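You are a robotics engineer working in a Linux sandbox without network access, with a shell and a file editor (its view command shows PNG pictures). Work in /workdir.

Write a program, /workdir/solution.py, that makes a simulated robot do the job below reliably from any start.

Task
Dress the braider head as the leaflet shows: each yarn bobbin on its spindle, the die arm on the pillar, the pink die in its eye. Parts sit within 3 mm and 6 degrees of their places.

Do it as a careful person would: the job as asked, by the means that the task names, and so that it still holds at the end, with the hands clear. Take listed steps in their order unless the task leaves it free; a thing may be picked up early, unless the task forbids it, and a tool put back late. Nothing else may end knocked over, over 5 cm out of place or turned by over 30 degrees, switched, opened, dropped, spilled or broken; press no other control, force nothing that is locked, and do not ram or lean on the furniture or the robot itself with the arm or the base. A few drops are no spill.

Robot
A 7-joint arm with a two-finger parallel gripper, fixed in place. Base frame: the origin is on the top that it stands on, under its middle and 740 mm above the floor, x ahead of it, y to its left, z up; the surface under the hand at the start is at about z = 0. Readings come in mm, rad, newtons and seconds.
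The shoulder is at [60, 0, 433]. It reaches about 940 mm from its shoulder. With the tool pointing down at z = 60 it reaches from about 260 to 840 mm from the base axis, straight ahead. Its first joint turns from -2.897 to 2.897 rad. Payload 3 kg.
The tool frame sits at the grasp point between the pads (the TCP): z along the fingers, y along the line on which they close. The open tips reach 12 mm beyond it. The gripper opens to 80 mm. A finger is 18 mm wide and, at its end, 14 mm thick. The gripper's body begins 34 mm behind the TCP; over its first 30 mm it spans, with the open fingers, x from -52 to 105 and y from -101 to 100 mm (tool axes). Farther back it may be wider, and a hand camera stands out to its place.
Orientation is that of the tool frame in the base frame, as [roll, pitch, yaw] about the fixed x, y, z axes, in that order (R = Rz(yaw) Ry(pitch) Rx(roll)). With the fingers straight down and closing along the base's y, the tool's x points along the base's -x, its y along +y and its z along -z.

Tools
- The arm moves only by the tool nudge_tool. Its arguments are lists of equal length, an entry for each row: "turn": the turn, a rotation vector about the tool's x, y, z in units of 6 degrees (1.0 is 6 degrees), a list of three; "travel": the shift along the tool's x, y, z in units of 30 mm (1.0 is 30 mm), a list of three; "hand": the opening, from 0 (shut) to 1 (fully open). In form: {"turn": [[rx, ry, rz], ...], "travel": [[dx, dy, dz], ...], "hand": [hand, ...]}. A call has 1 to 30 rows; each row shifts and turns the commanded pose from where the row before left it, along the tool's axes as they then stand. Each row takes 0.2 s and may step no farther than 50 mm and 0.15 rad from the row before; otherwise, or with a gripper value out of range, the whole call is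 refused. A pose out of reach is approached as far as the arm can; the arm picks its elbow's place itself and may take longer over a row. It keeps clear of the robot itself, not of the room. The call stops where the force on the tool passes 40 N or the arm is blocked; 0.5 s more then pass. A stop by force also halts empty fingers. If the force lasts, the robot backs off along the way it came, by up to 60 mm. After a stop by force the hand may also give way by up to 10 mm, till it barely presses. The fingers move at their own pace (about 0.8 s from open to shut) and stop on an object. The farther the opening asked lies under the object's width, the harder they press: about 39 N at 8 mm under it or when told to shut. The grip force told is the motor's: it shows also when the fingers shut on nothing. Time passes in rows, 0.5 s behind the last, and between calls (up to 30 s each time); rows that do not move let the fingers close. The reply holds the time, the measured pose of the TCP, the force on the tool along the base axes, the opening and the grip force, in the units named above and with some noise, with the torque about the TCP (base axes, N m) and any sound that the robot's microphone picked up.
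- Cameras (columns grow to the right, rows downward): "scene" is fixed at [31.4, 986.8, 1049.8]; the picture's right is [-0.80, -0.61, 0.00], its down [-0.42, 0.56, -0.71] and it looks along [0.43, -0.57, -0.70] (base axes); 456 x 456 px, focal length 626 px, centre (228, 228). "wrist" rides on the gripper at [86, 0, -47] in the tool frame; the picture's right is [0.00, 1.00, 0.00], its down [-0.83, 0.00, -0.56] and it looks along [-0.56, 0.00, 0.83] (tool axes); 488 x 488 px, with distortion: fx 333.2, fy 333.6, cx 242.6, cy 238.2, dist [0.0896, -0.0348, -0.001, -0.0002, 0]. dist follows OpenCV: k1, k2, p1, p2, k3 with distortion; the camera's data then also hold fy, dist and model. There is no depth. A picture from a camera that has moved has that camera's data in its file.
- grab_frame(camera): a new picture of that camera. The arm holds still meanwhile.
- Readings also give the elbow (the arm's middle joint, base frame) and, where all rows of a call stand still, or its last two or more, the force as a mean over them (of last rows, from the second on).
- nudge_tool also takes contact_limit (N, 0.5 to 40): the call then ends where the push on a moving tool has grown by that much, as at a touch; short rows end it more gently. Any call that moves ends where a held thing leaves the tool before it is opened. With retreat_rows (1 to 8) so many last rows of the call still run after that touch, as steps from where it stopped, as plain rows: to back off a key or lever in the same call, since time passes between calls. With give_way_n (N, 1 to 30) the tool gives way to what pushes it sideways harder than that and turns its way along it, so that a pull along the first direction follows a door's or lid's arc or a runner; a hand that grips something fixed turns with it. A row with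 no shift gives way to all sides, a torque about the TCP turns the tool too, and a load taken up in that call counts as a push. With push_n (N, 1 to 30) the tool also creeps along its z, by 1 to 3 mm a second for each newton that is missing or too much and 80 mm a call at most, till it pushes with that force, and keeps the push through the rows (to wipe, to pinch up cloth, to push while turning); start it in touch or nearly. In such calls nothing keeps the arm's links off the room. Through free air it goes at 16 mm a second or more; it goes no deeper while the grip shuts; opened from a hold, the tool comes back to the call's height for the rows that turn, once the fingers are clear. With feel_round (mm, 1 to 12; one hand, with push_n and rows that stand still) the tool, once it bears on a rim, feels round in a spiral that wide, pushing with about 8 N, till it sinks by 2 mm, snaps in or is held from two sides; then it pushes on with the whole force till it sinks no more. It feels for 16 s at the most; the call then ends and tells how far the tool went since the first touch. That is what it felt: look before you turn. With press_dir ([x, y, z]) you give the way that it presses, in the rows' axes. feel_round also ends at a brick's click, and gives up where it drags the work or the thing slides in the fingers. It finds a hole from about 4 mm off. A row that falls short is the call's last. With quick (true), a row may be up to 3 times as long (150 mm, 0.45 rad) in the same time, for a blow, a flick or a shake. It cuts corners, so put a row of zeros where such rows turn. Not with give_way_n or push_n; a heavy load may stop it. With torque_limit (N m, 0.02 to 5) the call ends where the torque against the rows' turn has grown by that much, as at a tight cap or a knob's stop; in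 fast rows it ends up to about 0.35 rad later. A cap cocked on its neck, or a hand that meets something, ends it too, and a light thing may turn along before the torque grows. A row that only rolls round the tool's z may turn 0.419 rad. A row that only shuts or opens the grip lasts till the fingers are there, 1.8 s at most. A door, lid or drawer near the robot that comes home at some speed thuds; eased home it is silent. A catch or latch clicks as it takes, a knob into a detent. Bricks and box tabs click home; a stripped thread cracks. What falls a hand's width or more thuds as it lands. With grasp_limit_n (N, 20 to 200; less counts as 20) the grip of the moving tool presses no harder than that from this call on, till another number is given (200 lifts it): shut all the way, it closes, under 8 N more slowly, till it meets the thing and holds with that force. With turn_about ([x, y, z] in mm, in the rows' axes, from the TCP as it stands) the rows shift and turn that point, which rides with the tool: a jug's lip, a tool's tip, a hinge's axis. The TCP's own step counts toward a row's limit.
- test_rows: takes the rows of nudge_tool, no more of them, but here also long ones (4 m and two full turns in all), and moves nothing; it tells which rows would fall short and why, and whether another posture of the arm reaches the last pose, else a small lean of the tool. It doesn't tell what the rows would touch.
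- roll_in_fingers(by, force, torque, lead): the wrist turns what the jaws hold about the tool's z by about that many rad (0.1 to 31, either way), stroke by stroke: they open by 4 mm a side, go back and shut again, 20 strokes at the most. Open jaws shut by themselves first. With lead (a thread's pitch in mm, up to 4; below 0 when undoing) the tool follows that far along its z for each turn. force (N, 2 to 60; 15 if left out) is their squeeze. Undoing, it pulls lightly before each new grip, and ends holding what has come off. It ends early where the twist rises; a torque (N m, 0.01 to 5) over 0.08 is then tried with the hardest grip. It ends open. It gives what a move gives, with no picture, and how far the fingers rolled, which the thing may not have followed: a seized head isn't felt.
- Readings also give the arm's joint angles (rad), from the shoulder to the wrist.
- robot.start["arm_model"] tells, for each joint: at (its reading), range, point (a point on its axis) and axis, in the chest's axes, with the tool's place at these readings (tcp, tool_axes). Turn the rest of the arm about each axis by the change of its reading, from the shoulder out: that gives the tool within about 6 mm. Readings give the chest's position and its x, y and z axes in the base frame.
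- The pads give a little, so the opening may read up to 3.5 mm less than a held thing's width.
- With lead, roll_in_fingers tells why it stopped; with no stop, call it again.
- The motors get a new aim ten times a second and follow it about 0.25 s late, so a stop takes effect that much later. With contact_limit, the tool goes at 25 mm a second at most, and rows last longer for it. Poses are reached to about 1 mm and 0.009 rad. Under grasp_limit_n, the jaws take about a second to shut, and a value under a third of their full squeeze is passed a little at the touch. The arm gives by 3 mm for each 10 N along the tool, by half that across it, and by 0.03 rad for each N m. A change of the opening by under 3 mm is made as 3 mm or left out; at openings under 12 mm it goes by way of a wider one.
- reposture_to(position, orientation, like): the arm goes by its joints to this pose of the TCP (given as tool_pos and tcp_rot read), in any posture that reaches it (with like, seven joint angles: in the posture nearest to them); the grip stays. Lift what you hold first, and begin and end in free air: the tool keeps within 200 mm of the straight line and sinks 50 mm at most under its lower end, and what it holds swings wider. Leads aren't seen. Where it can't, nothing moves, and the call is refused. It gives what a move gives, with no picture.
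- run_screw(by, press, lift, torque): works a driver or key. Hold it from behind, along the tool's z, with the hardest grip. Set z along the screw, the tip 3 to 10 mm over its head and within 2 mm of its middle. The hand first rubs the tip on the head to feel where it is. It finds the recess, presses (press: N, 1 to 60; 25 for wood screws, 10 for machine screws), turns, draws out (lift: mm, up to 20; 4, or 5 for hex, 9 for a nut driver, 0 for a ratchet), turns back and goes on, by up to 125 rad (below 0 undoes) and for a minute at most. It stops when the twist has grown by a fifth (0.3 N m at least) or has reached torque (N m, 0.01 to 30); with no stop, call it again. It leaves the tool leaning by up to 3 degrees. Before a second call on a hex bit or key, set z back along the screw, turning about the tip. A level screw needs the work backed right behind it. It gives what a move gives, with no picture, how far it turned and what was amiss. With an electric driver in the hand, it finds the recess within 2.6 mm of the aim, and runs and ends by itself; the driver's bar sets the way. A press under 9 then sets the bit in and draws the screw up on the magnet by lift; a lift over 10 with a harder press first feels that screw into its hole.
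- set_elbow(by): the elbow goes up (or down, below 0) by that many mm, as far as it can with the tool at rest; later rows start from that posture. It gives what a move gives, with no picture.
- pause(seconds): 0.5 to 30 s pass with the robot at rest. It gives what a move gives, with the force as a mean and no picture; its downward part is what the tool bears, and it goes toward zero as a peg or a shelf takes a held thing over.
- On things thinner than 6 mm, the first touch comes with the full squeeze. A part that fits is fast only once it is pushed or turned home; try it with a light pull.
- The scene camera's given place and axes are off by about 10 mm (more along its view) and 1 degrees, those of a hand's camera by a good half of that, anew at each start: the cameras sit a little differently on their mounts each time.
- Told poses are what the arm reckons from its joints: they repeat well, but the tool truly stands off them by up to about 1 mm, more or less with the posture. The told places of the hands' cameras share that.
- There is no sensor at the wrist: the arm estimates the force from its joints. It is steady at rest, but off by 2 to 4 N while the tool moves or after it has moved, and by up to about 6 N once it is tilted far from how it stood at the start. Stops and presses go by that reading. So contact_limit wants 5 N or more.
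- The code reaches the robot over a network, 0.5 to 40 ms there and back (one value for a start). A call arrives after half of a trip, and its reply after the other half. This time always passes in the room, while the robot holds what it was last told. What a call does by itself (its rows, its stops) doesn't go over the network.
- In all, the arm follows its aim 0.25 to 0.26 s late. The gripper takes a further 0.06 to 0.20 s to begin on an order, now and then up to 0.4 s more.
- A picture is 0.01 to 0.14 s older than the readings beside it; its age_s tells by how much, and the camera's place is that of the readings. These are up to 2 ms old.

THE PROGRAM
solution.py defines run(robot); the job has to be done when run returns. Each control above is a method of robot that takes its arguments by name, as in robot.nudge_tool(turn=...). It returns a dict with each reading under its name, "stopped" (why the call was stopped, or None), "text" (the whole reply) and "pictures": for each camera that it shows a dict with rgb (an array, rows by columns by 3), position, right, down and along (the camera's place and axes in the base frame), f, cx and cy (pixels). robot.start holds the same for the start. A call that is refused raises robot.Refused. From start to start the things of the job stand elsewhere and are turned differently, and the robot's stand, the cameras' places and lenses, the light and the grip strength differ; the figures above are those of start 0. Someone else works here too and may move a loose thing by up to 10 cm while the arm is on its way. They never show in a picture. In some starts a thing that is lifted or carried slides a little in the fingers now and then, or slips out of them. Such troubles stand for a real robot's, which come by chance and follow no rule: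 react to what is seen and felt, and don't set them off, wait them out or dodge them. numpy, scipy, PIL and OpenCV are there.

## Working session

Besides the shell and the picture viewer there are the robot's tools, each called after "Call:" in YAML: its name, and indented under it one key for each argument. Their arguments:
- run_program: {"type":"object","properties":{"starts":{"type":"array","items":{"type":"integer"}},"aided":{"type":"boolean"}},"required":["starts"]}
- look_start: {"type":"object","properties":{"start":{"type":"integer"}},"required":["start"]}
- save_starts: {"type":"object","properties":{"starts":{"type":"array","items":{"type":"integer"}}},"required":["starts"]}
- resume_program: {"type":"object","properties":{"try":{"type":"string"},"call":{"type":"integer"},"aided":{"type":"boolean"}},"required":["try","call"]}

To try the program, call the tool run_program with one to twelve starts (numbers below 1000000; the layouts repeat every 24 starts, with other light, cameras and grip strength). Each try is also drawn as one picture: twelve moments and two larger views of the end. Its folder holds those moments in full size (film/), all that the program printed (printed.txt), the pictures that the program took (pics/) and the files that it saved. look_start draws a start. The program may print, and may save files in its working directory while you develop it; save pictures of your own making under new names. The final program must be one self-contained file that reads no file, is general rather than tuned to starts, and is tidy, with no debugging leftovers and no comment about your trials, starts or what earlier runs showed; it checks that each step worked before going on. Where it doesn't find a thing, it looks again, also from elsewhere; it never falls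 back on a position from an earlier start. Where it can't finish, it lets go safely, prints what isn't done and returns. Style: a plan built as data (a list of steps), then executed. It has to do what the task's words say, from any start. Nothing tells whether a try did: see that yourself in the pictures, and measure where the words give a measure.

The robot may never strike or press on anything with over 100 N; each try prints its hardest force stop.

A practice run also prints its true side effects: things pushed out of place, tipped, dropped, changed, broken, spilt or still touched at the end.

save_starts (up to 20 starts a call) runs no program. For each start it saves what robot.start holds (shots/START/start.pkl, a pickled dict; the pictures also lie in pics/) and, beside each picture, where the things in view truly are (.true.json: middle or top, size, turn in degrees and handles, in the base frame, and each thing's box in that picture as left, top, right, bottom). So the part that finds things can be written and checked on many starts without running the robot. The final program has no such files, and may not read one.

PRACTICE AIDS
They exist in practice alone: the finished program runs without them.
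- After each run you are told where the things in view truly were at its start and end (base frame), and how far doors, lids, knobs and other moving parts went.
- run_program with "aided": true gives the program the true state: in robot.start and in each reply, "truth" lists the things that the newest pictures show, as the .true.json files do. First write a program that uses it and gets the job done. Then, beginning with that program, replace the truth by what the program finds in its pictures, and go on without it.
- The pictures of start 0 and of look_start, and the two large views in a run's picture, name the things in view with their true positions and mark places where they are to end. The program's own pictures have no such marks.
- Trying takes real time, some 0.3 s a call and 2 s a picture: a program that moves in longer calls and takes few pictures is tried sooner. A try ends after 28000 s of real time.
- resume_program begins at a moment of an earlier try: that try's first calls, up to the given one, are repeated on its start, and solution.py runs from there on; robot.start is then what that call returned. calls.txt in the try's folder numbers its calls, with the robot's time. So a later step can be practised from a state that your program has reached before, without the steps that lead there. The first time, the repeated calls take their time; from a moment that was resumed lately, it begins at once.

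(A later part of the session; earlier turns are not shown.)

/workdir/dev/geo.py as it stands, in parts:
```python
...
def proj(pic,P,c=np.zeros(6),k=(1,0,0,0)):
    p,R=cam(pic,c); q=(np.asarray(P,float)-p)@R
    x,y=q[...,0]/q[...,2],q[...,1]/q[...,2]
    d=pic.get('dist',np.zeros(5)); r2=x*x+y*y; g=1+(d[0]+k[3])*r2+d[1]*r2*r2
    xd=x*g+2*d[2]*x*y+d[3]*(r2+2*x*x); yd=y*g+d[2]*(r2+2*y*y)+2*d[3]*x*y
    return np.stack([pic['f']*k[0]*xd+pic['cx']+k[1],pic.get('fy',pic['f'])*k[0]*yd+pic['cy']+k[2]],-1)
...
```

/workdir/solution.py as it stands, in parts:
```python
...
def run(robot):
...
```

View /workdir/start0/pics/000_scene.png

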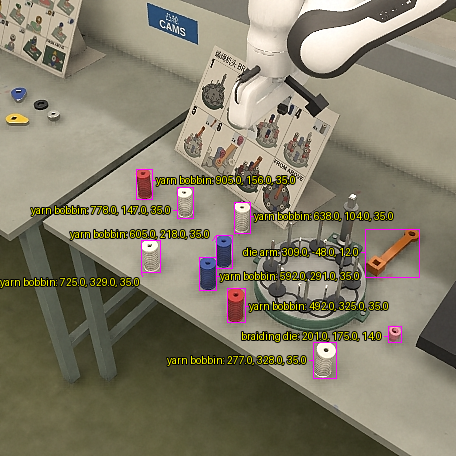

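View /workdir/start0/pics/000_wrist.png

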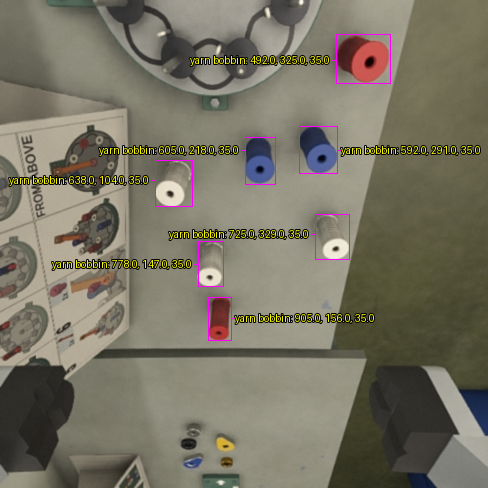

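```bash
cd /workdir; cat > /tmp/a.py <<'E'
import pickle,json,numpy as np,cv2
s=pickle.load(open('shots/0/start.pkl','rb'))
print({k:(v if k not in('pictures','text','truth') else '...') for k,v in s.items()})
print({k:v for k,v in s['pictures']['wrist'].items() if k!='rgb'})
print({k:v for k,v in s['pictures']['scene'].items() if k!='rgb'})
t=json.load(open('shots/0/pics/000_scene.true.json'))
print(json.dumps(t)[:1500])
ims=[cv2.resize(pickle.load(open(f'shots/{i}/start.pkl','rb'))['pictures']['scene']['rgb'],(400,400),interpolation=cv2.INTER_AREA) for i in range(12)]
cv2.imwrite('/tmp/m.png',np.vstack([np.hstack(ims[i*4:i*4+4]) for i in range(3)])[...,::-1])
E
python3 /tmp/a.py; ls shots/0 shots/0/pics
```

```text
{'stopped': None, 'text': '...', 't': 0.0, 'tool_pos': [524.9, 192.4, 412.8], 'tcp_rot': [-3.142, 0.0, 3.141], 'force': [0.0, 0.0, 0.0], 'moment': [0.0, 0.0, 0.0], 'opening': 80.1, 'grip_force': 0.0, 'joint angles': [0.356, -0.112, 0.037, 2.248, 0.005, 1.005, 0.389], 'elbow': [103.2, 19.2, 756.1], 'chest position': [-0.1, 0.0, 433.3], 'chest axes': [[1.0, 0.0, 0.0], [0.0, 1.0, 0.0], [0.0, 0.0, 1.0]], 'pictures': '...', 'arm_model': {'at': [0.3557, -0.11153, 0.03578, 2.24851, 0.00471, 1.00444, 0.38868], 'range': [[-2.86234, 2.86234], [-1.72788, 1.72788], [-2.86234, 2.86234], [0.10472, 3.03687], [-2.86234, 2.86234], [-0.57596, 3.12414], [-3.64774, 2.07694]], 'point': [[60.0, 0.0, 0.0], [60.0, 0.0, 0.0], [27.0, -12.3, 314.1], [102.8, 19.1, 323.2], [443.5, 159.0, 186.8], [443.5, 159.0, 186.8], [524.9, 192.4, 79.8]], 'axis': [[0.0, 0.0, 1.0], [-0.3483, 0.9374, 0.0], [-0.1043, -0.0388, 0.9938], [-0.3814, 0.9244, -0.004], [0.7809, 0.3199, -0.5365], [-0.379, 0.9254, 0.0001], [0.0, 0.0001, -1.0]], 'slides': [False, False, False, False, False, False, False], 'tcp': [524.9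, 192.4, -20.2], 'tool_axes': [[-1.0, 0.0, 0.0], [0.0, 1.0, 0.0001], [0.0, 0.0001, -1.0]]}}
{'position': array([439.8, 192.8, 460.7]), 'right': array([-1.e-03,  1.e+00, -1.e-04]), 'down': array([0.8274, 0.0009, 0.5615]), 'along': array([ 5.615e-01,  5.000e-04, -8.274e-01]), 'f': 333.2, 'cx': 242.6, 'cy': 238.2, 'fy': 333.6, 'dist': array([ 0.0896, -0.0348, -0.001 , -0.0002,  0.    ]), 'model': 'radial', 'age_s': 0.014}
{'position': array([  31.4,  986.8, 1049.8]), 'right': array([-0.7957, -0.6058,  0.    ]), 'down': array([-0.4238,  0.5566, -0.7145]), 'along': array([ 0.4328, -0.5685, -0.6996]), 'f': 626.4, 'cx': 228.0, 'cy': 228.0, 'age_s': 0.111}
{"time_s": 0.0, "things": [{"name": "yarn bobbin", "centre": [905.0, 156.0, 35.0], "size": [35.0, 35.0, 70.0], "yaw": -1.0, "tilt": 0, "foot_top_z": [0.0, 70.0], "box": [136, 169, 152, 199]}, {"name": "yarn bobbin", "centre": [638.0, 104.0, 35.0], "size": [35.0, 35.0, 70.0], "yaw": 150.0, "tilt": 0, "foot_top_z": [0.0, 70.0], "box": [234, 202, 250, 233]}, {"name": "yarn bobbin", "centre": [605.0, 218.0, 35.0], "size": [35.0, 35.0, 70.0], "yaw": 27.0, "tilt": 0, "foot_top_z": [0.0, 70.0], "box": [216, 235, 232, 268]}, {"name": "yarn bobbin", "centre": [725.0, 329.0, 35.0], "size": [35.0, 35.0, 70.0], "yaw": -136.0, "tilt": 0, "foot_top_z": [0.0, 70.0], "box": [141, 240, 160, 272]}, {"name": "yarn bobbin", "centre": [492.0, 325.0, 35.0], "size": [35.0, 35.0, 70.0], "yaw": -171.0, "tilt": 0, "foot_top_z": [0.0, 70.0], "box": [227, 288, 245, 322]}, {"name": "yarn bobbin", "centre": [778.0, 147.0, 35.0], "size": [35.0, 35.0, 70.0], "yaw": -34.0, "tilt": 0, "foot_top_z": [0.0, 70.0], "box": [177, 187, 193, 218]}, {"name": "yarn bobbin", "centre": [592.0, 291.0, 35.0], "size": [35.0, 35.0, 70.0], "yaw": -97.0, "tilt": 0, "foot_top_z":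 [0.0, 70.0], "box": [199, 257, 216, 290]}, {"name": "yarn bobbin", "centre": [277.0, 328.0, 35.0], "size": [35.0, 35.0, 70.0], "yaw": -95.0, "tilt": 0, "foot_top_z": [0.0, 70.0], "box": [313, 342, 336, 378]}, {"name": "die arm", "centre": [309.0, -48.0, 12.0], "size": [34.0, 181.0, 24.0], "yaw": -8.0, "tilt": 0, "foot_top_z": [0.0, 24.0], "box": [365, 
shots/0:
pics
start.pkl

shots/0/pics:
000_scene.json
000_scene.png
000_scene.true.json
000_wrist.json
000_wrist.png
000_wrist.true.json
```

View /tmp/m.png

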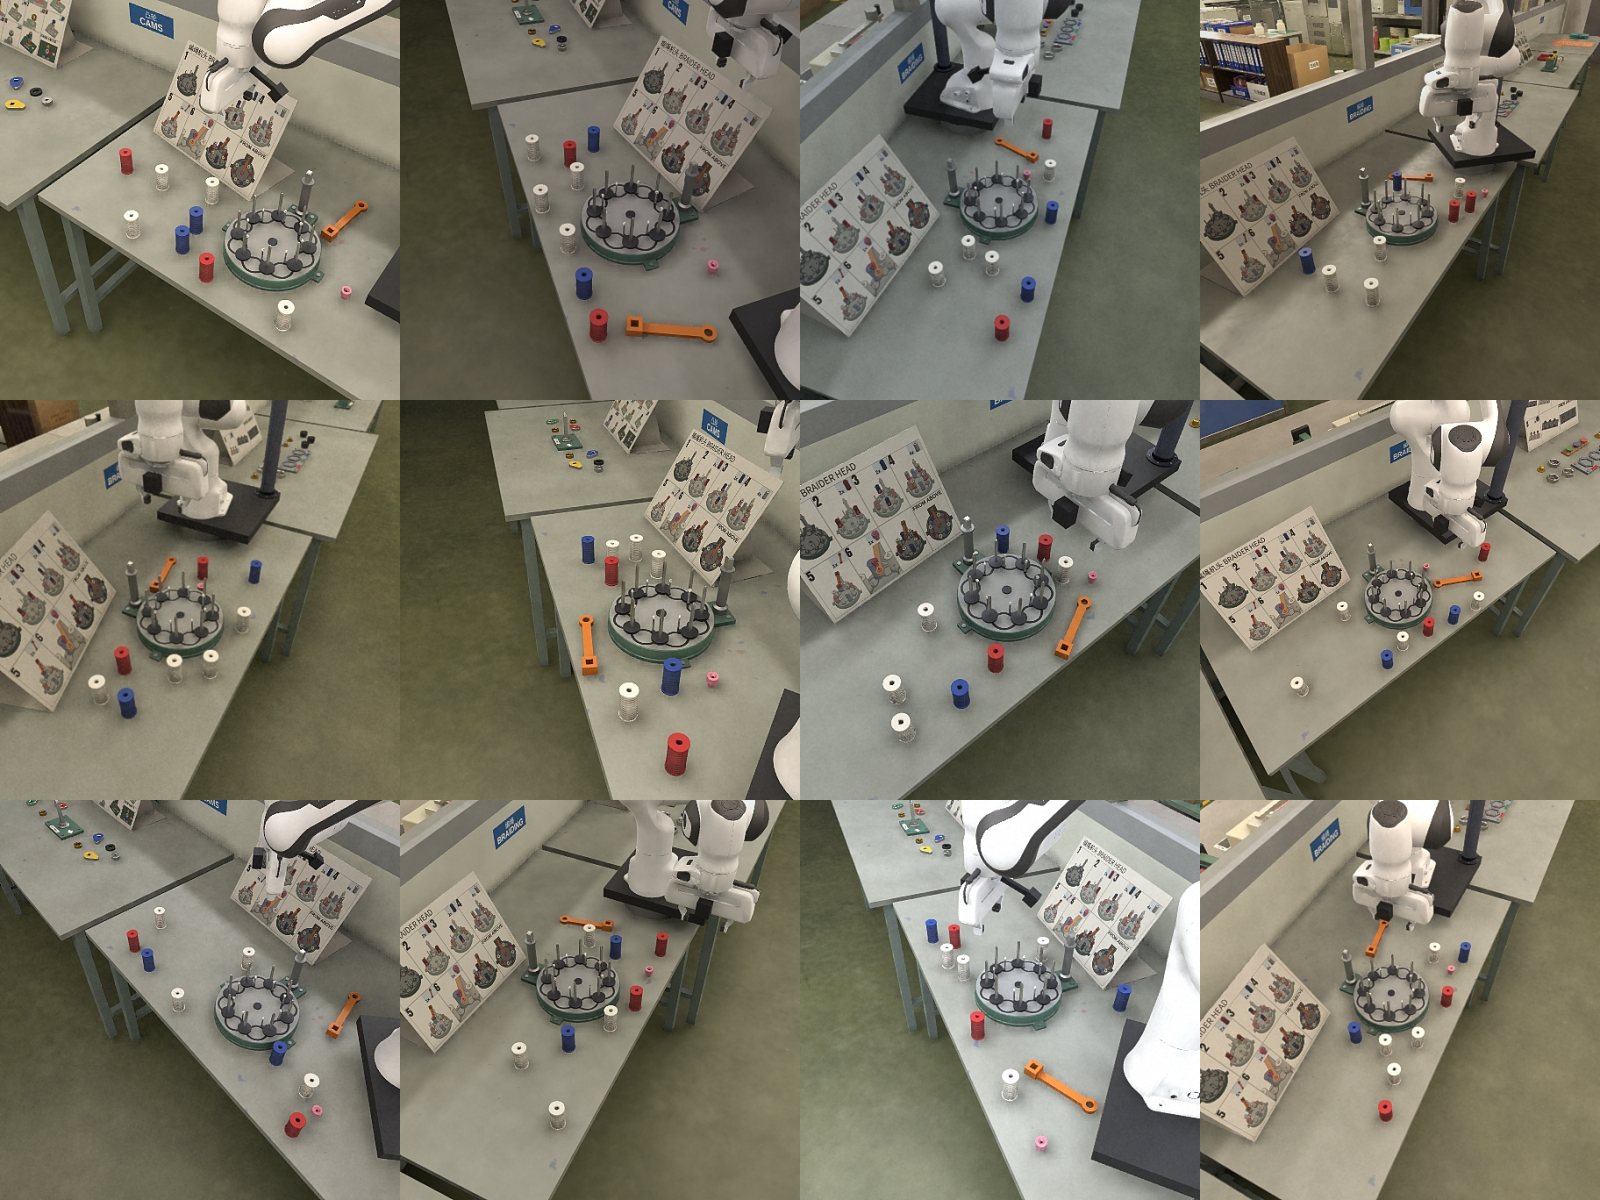

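```bash
cd /workdir; cat > /tmp/a.py <<'E'
import pickle,json,numpy as np,cv2
F=pickle.load(open('runs/006_start1/frames.pkl','rb'))
G=pickle.load(open('runs/004_start1/frames.pkl','rb'))
L=[F[6],F[12],F[13],F[15],F[17],F[20],G[11],G[12],G[13],G[16],G[19],G[20]]
for f in L: print(f['r']['tool_pos'],f['r']['tcp_rot'],f['r']['opening'])
ims=[cv2.resize(f['pic']['rgb'],(420,420),interpolation=cv2.INTER_AREA) for f in L]
cv2.imwrite('/tmp/m.png',np.vstack([np.hstack(ims[i*4:i*4+4]) for i in range(3)])[...,::-1])
E
python3 /tmp/a.py
```

```text
[375.9, -436.4, 81.8] [3.142, -0.004, 2.096] 56.1
[379.6, -311.9, 109.9] [3.14, 0.002, 2.091] 56.1
[379.2, -312.1, 48.0] [3.14, 0.002, 2.091] 56.1
[295.9, -426.7, 199.7] [3.14, 0.005, 1.916] 34.7
[294.4, -427.9, 93.9] [3.14, 0.002, 1.916] 34.7
[381.3, -209.1, 48.3] [-3.14, -0.005, 2.095] 55.8
[83.6, -481.5, 283.4] [3.14, -0.004, 0.351] 79.9
[36.8, -499.1, 255.5] [3.14, -0.527, 0.354] 79.9
[88.8, -523.0, 255.7] [3.134, -0.524, 1.927] 79.9
[252.0, -202.3, 128.3] [-3.14, -0.531, 1.918] 79.9
[120.5, -283.7, 131.5] [-3.14, -0.002, 1.653] 79.9
[123.0, -316.8, 80.9] [-3.14, -0.004, 1.653] 79.9
```

View /tmp/m.png

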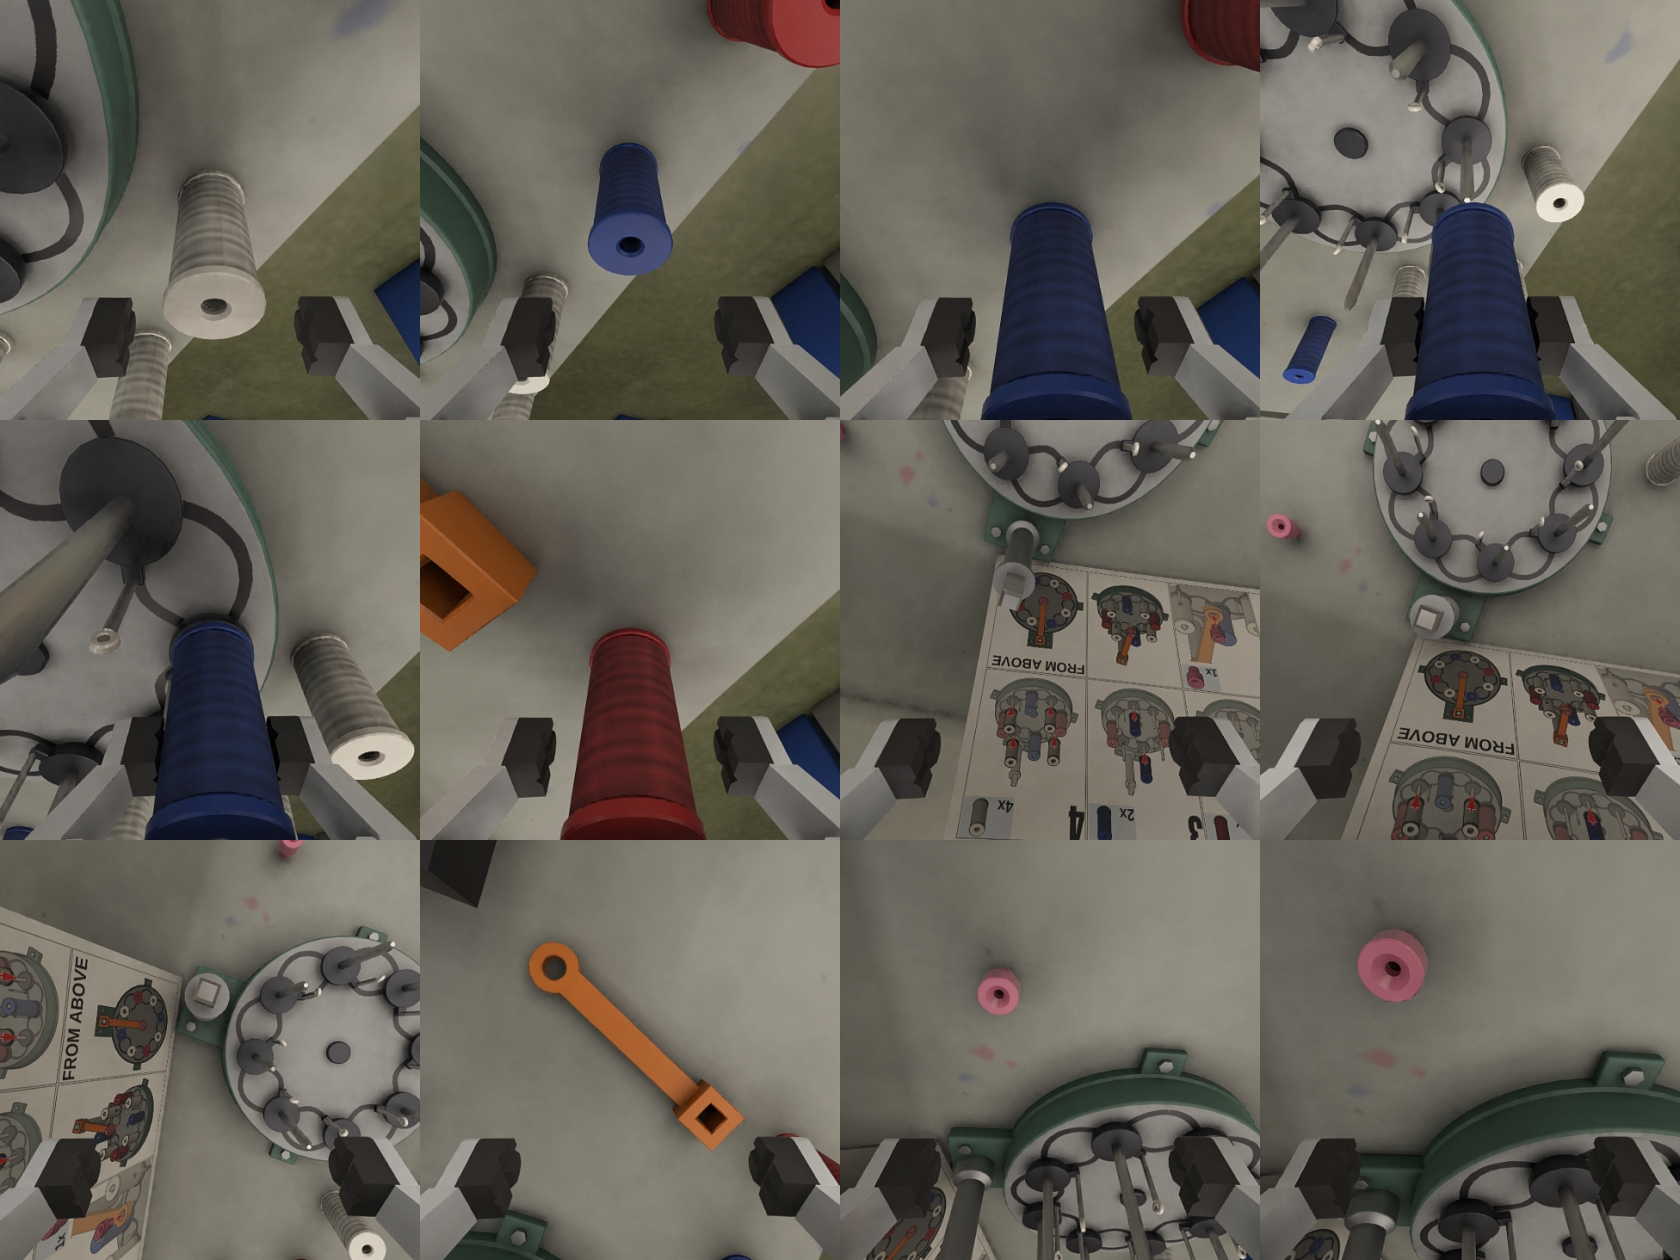

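```bash
mkdir -p /workdir/src && cd /workdir && cat > src/10_geometry.py <<'E'
"""Dress the braider head: eight yarn bobbins, the die arm and the die.

Lengths are in mm and angles in rad; a pose is a 4 x 4 matrix in the base frame.
PLAN lists the leaflet's steps, and run() carries them out.
"""
from collections import namedtuple
from itertools import permutations, product

import cv2
import numpy as np
from numpy.linalg import inv, norm
from scipy import ndimage
from scipy.spatial.transform import Rotation

# ---------------------------------------------------------------- the plan

Step = namedtuple("Step", "part place")

# Spindles are counted clockwise from the pillar, seen from above.
PLAN = [
    Step("red bobbin", "spindle 2"),
    Step("red bobbin", "spindle 6"),
    Step("blue bobbin", "spindle 4"),
    Step("blue bobbin", "spindle 8"),
    Step("white bobbin", "spindle 1"),
    Step("white bobbin", "spindle 3"),
    Step("white bobbin", "spindle 5"),
    Step("white bobbin", "spindle 7"),
    Step("die arm", "pillar"),
    Step("die", "eye"),
]


class Setback(Exception):
    """Something did not go as it should; the step may be tried again."""


# ---------------------------------------------------------------- geometry

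UP = np.array([0.0, 0.0, 1.0])


def frame(position=(0, 0, 0), turn=(0, 0, 0)):
    """The pose with this position and rotation vector."""
    pose = np.eye(4)
    pose[:3, :3] = Rotation.from_rotvec(turn).as_matrix()
    pose[:3, 3] = position
    return pose


def turn_of(pose):
    return Rotation.from_matrix(pose[:3, :3]).as_rotvec()


def mapped(pose, points):
    return np.asarray(points, float) @ pose[:3, :3].T + pose[:3, 3]


def shifted(pose, by):
    return frame(by) @ pose


def unit(vectors):
    return vectors / np.maximum(norm(vectors, axis=-1, keepdims=True), 1e-9)


def radial(angles):
    return np.stack([np.cos(angles), np.sin(angles), np.zeros_like(angles)], -1)


def bearing(vector):
    return np.arctan2(vector[..., 1], vector[..., 0])


def wrapped(angle, middle=0.0):
    return (angle - middle + np.pi) % (2 * np.pi) - np.pi + middle


def spaced(low, high, gap):
    return np.linspace(low, high, max(2, int(np.ceil(abs(high - low) / gap)) + 1))


def hand_pose(position, yaw, tilt=0.0):
    """Fingers down and camera looking toward yaw; tilt swings the fingers that way too."""
    return frame(position, yaw * UP) @ frame(turn=(0, np.pi - tilt, 0))


def yaw_of(hand):
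    return bearing(hand[:3, 1]) - np.pi / 2


def between(start, end, share):
    """The pose that share of the straight way from start to end."""
    pose = start @ frame(turn=share * turn_of(inv(start) @ end))
    pose[:3, 3] = (1 - share) * start[:3, 3] + share * end[:3, 3]
    return pose


class Solid(namedtuple("Solid", "pose half round")):
    """A box, or a cylinder about its own z, with half its size along each axis."""

    def moved(self, pose):
        return self._replace(pose=pose @ self.pose)

    def rims(self, gap):
        """Points along its sharp edges, with the normals of the two faces that meet there."""
        found = []
        if self.round:
            out = radial(spaced(0, 2 * np.pi, min(gap / self.half[0], 0.4))[1:])
            for end in (UP, -UP):
                found.append(((out + end) * self.half, np.tile(end, (len(out), 1)), out))
        else:
            for axis, one, two in product(range(3), (1, -1), (1, -1)):
                along, first, second = np.roll(np.eye(3), axis, 1) * [[1], [one], [two]]
                share = spaced(-1, 1, gap / self.half[axis])[:, None]
                found.append(((share * along + first + second) * self.half,
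                              np.tile(first, (len(share), 1)), np.tile(second, (len(share), 1))))
        points, first, second = map(np.vstack, zip(*found))
        return mapped(self.pose, points), first @ self.pose[:3, :3].T, second @ self.pose[:3, :3].T

    def skin(self, gap):
        """Points all over its surface."""
        grid = np.array(list(product(*[spaced(-1, 1, gap / half) for half in self.half])))
        grid = grid[abs(grid).max(1) > 0.999]
        if self.round:
            grid[:, :2] = unit(grid[:, :2]) * abs(grid[:, :2]).max(1, keepdims=True)
        return mapped(self.pose, grid * self.half)

    def edges(self, eye, gap):
        """Its edges as seen from the eye: points, tangents and the way toward the darker side."""
        points, first, second = self.rims(gap)
        faces_first = ((eye - points) * first).sum(1) > 0
        faces_second = ((eye - points) * second).sum(1) > 0
        outline = faces_first != faces_second
        lit = (first - second)[:, 2:]
        crease = faces_first & faces_second & (abs(lit[:, 0]) > 0.5)
        outward = np.where(outline[:, None], first + second, (second - first) * np.sign(lit))
        keep = outline | crease
        found = [(points[keep], np.cross(first, second)[keep], outward[keep])]
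        local = mapped(inv(self.pose), eye)
        if self.round and norm(local[:2]) > self.half[0]:
            along = spaced(-self.half[2], self.half[2], gap)[1:-1, None] * UP
            for side in (1, -1):
                out = radial(bearing(local) + side * np.arccos(self.half[0] / norm(local[:2])))
                found.append((mapped(self.pose, out * self.half[0] + along),
                              np.tile(self.pose[:3, 2], (len(along), 1)),
                              np.tile(self.pose[:3, :3] @ out, (len(along), 1))))
        return [np.vstack(column) for column in zip(*found)]

    def hides(self, eye, points, margin=0.0):
        """Whether it lies between the eye and each of the points."""
        back = inv(self.pose)
        start = mapped(back, eye)
        ray = mapped(back, points) - start + 1e-9
        half = self.half + margin
        one, two = (-half - start) / ray, (half - start) / ray
        near, far = np.minimum(one, two).max(1), np.maximum(one, two).min(1)
        if self.round:
            a, b = (ray[:, :2] ** 2).sum(1), ray[:, :2] @ start[:2]
            root = np.sqrt(np.maximum(b * b - a * (start[:2] @ start[:2] - half[0] ** 2), 0))
            near, far = np.maximum(near, (-b - root) / a), np.minimum(far, (-b + root) / a)
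        return (near < far) & (near < 1) & (far > 0)


def box(x, y, z):
    spans = np.array([sorted(x), sorted(y), sorted(z)], float)
    return Solid(frame(spans.mean(1)), (spans[:, 1] - spans[:, 0]) / 2, False)


def cylinder(radius, low, high, at=(0, 0)):
    return Solid(frame((at[0], at[1], (low + high) / 2)), np.array([radius, radius, (high - low) / 2]), True)


def moved(solids, pose):
    return [solid.moved(pose) for solid in solids]
E
cat > /tmp/a.py <<'E'
import sys; sys.path.insert(0,'dev')
from geo import *
C=pickle.load(open('dev/calib.pkl','rb'))
for k,v in C.items(): print(k,v.round(3))
G=pickle.load(open('runs/004_start1/frames.pkl','rb'))
c=C[1][:6]
def crop(f,P,half,s=6):
    uv=proj(f['pic'],np.array(P,float),c); u,v=np.round(uv).astype(int)
    im=cv2.getRectSubPix(f['pic']['rgb'],(2*half,2*half),(u-.5,v-.5))
    print(u-half,v-half)
    return cv2.resize(im,(540,540),interpolation=cv2.INTER_CUBIC)
P=[210.7-147.5,-459.6,160]
ims=[crop(G[k],P,45) for k in (11,12,13)]
ims+= [cv2.resize(G[16]['pic']['rgb'][100:190,110:200],(540,540),interpolation=cv2.INTER_CUBIC),cv2.resize(G[16]['pic']['rgb'][272:362,292:382],(540,540),interpolation=cv2.INTER_CUBIC)]
F=pickle.load(open('runs/006_start1/frames.pkl','rb'))
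ims+=[cv2.resize(G[21]['pic']['rgb'],(540,540),interpolation=cv2.INTER_CUBIC)]
cv2.imwrite('/tmp/m.png',np.vstack([np.hstack(ims[i*3:i*3+3]) for i in range(2)])[...,::-1])
E
python3 /tmp/a.py
```

```text
0 [  6.292   0.49    7.382  -0.002  -0.003  -0.008 410.261 162.117   4.718  88.025  36.403  88.073  22.045  19.006  45.636 123.349   1.      0.      0.      0.   ]
3 [   1.35    -0.759   -6.361   -0.003    0.002    0.021  332.689 -386.794    3.923   87.674   36.74    87.749   21.971   18.934   46.213  123.382    1.       0.
    0.       0.   ]
4 [ -1.735   1.39   -8.483  -0.001   0.006  -0.022 509.722 163.407   4.746  87.988  37.485  88.001  22.002  18.869  46.75  124.202   1.      0.      0.      0.   ]
7 [  0.474  -0.926  13.728  -0.001   0.007  -0.002 409.223 263.228   4.715  87.943  35.492  88.01   22.044  19.025  44.826 122.499   1.      0.      0.      0.   ]
8 [  -5.089    4.167   -9.823   -0.004    0.005    0.002  405.407 -175.509    3.923   87.715   36.174   87.774   21.925   18.98    45.364  122.973    1.       0.
    0.       0.   ]
10 [   0.632   -2.512    7.308   -0.005    0.002   -0.01   439.987 -209.797    3.934   88.205   36.812   88.262   22.063   19.014   46.17   123.988    1.       0.
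    0.       0.   ]
1 [  -2.934    1.612   -6.036   -0.007    0.01     0.003  210.736 -459.557    3.141   88.999   36.515   89.074   22.323   19.293   45.933  124.354    1.       0.
    0.       0.   ]
154 161
150 185
195 133
```

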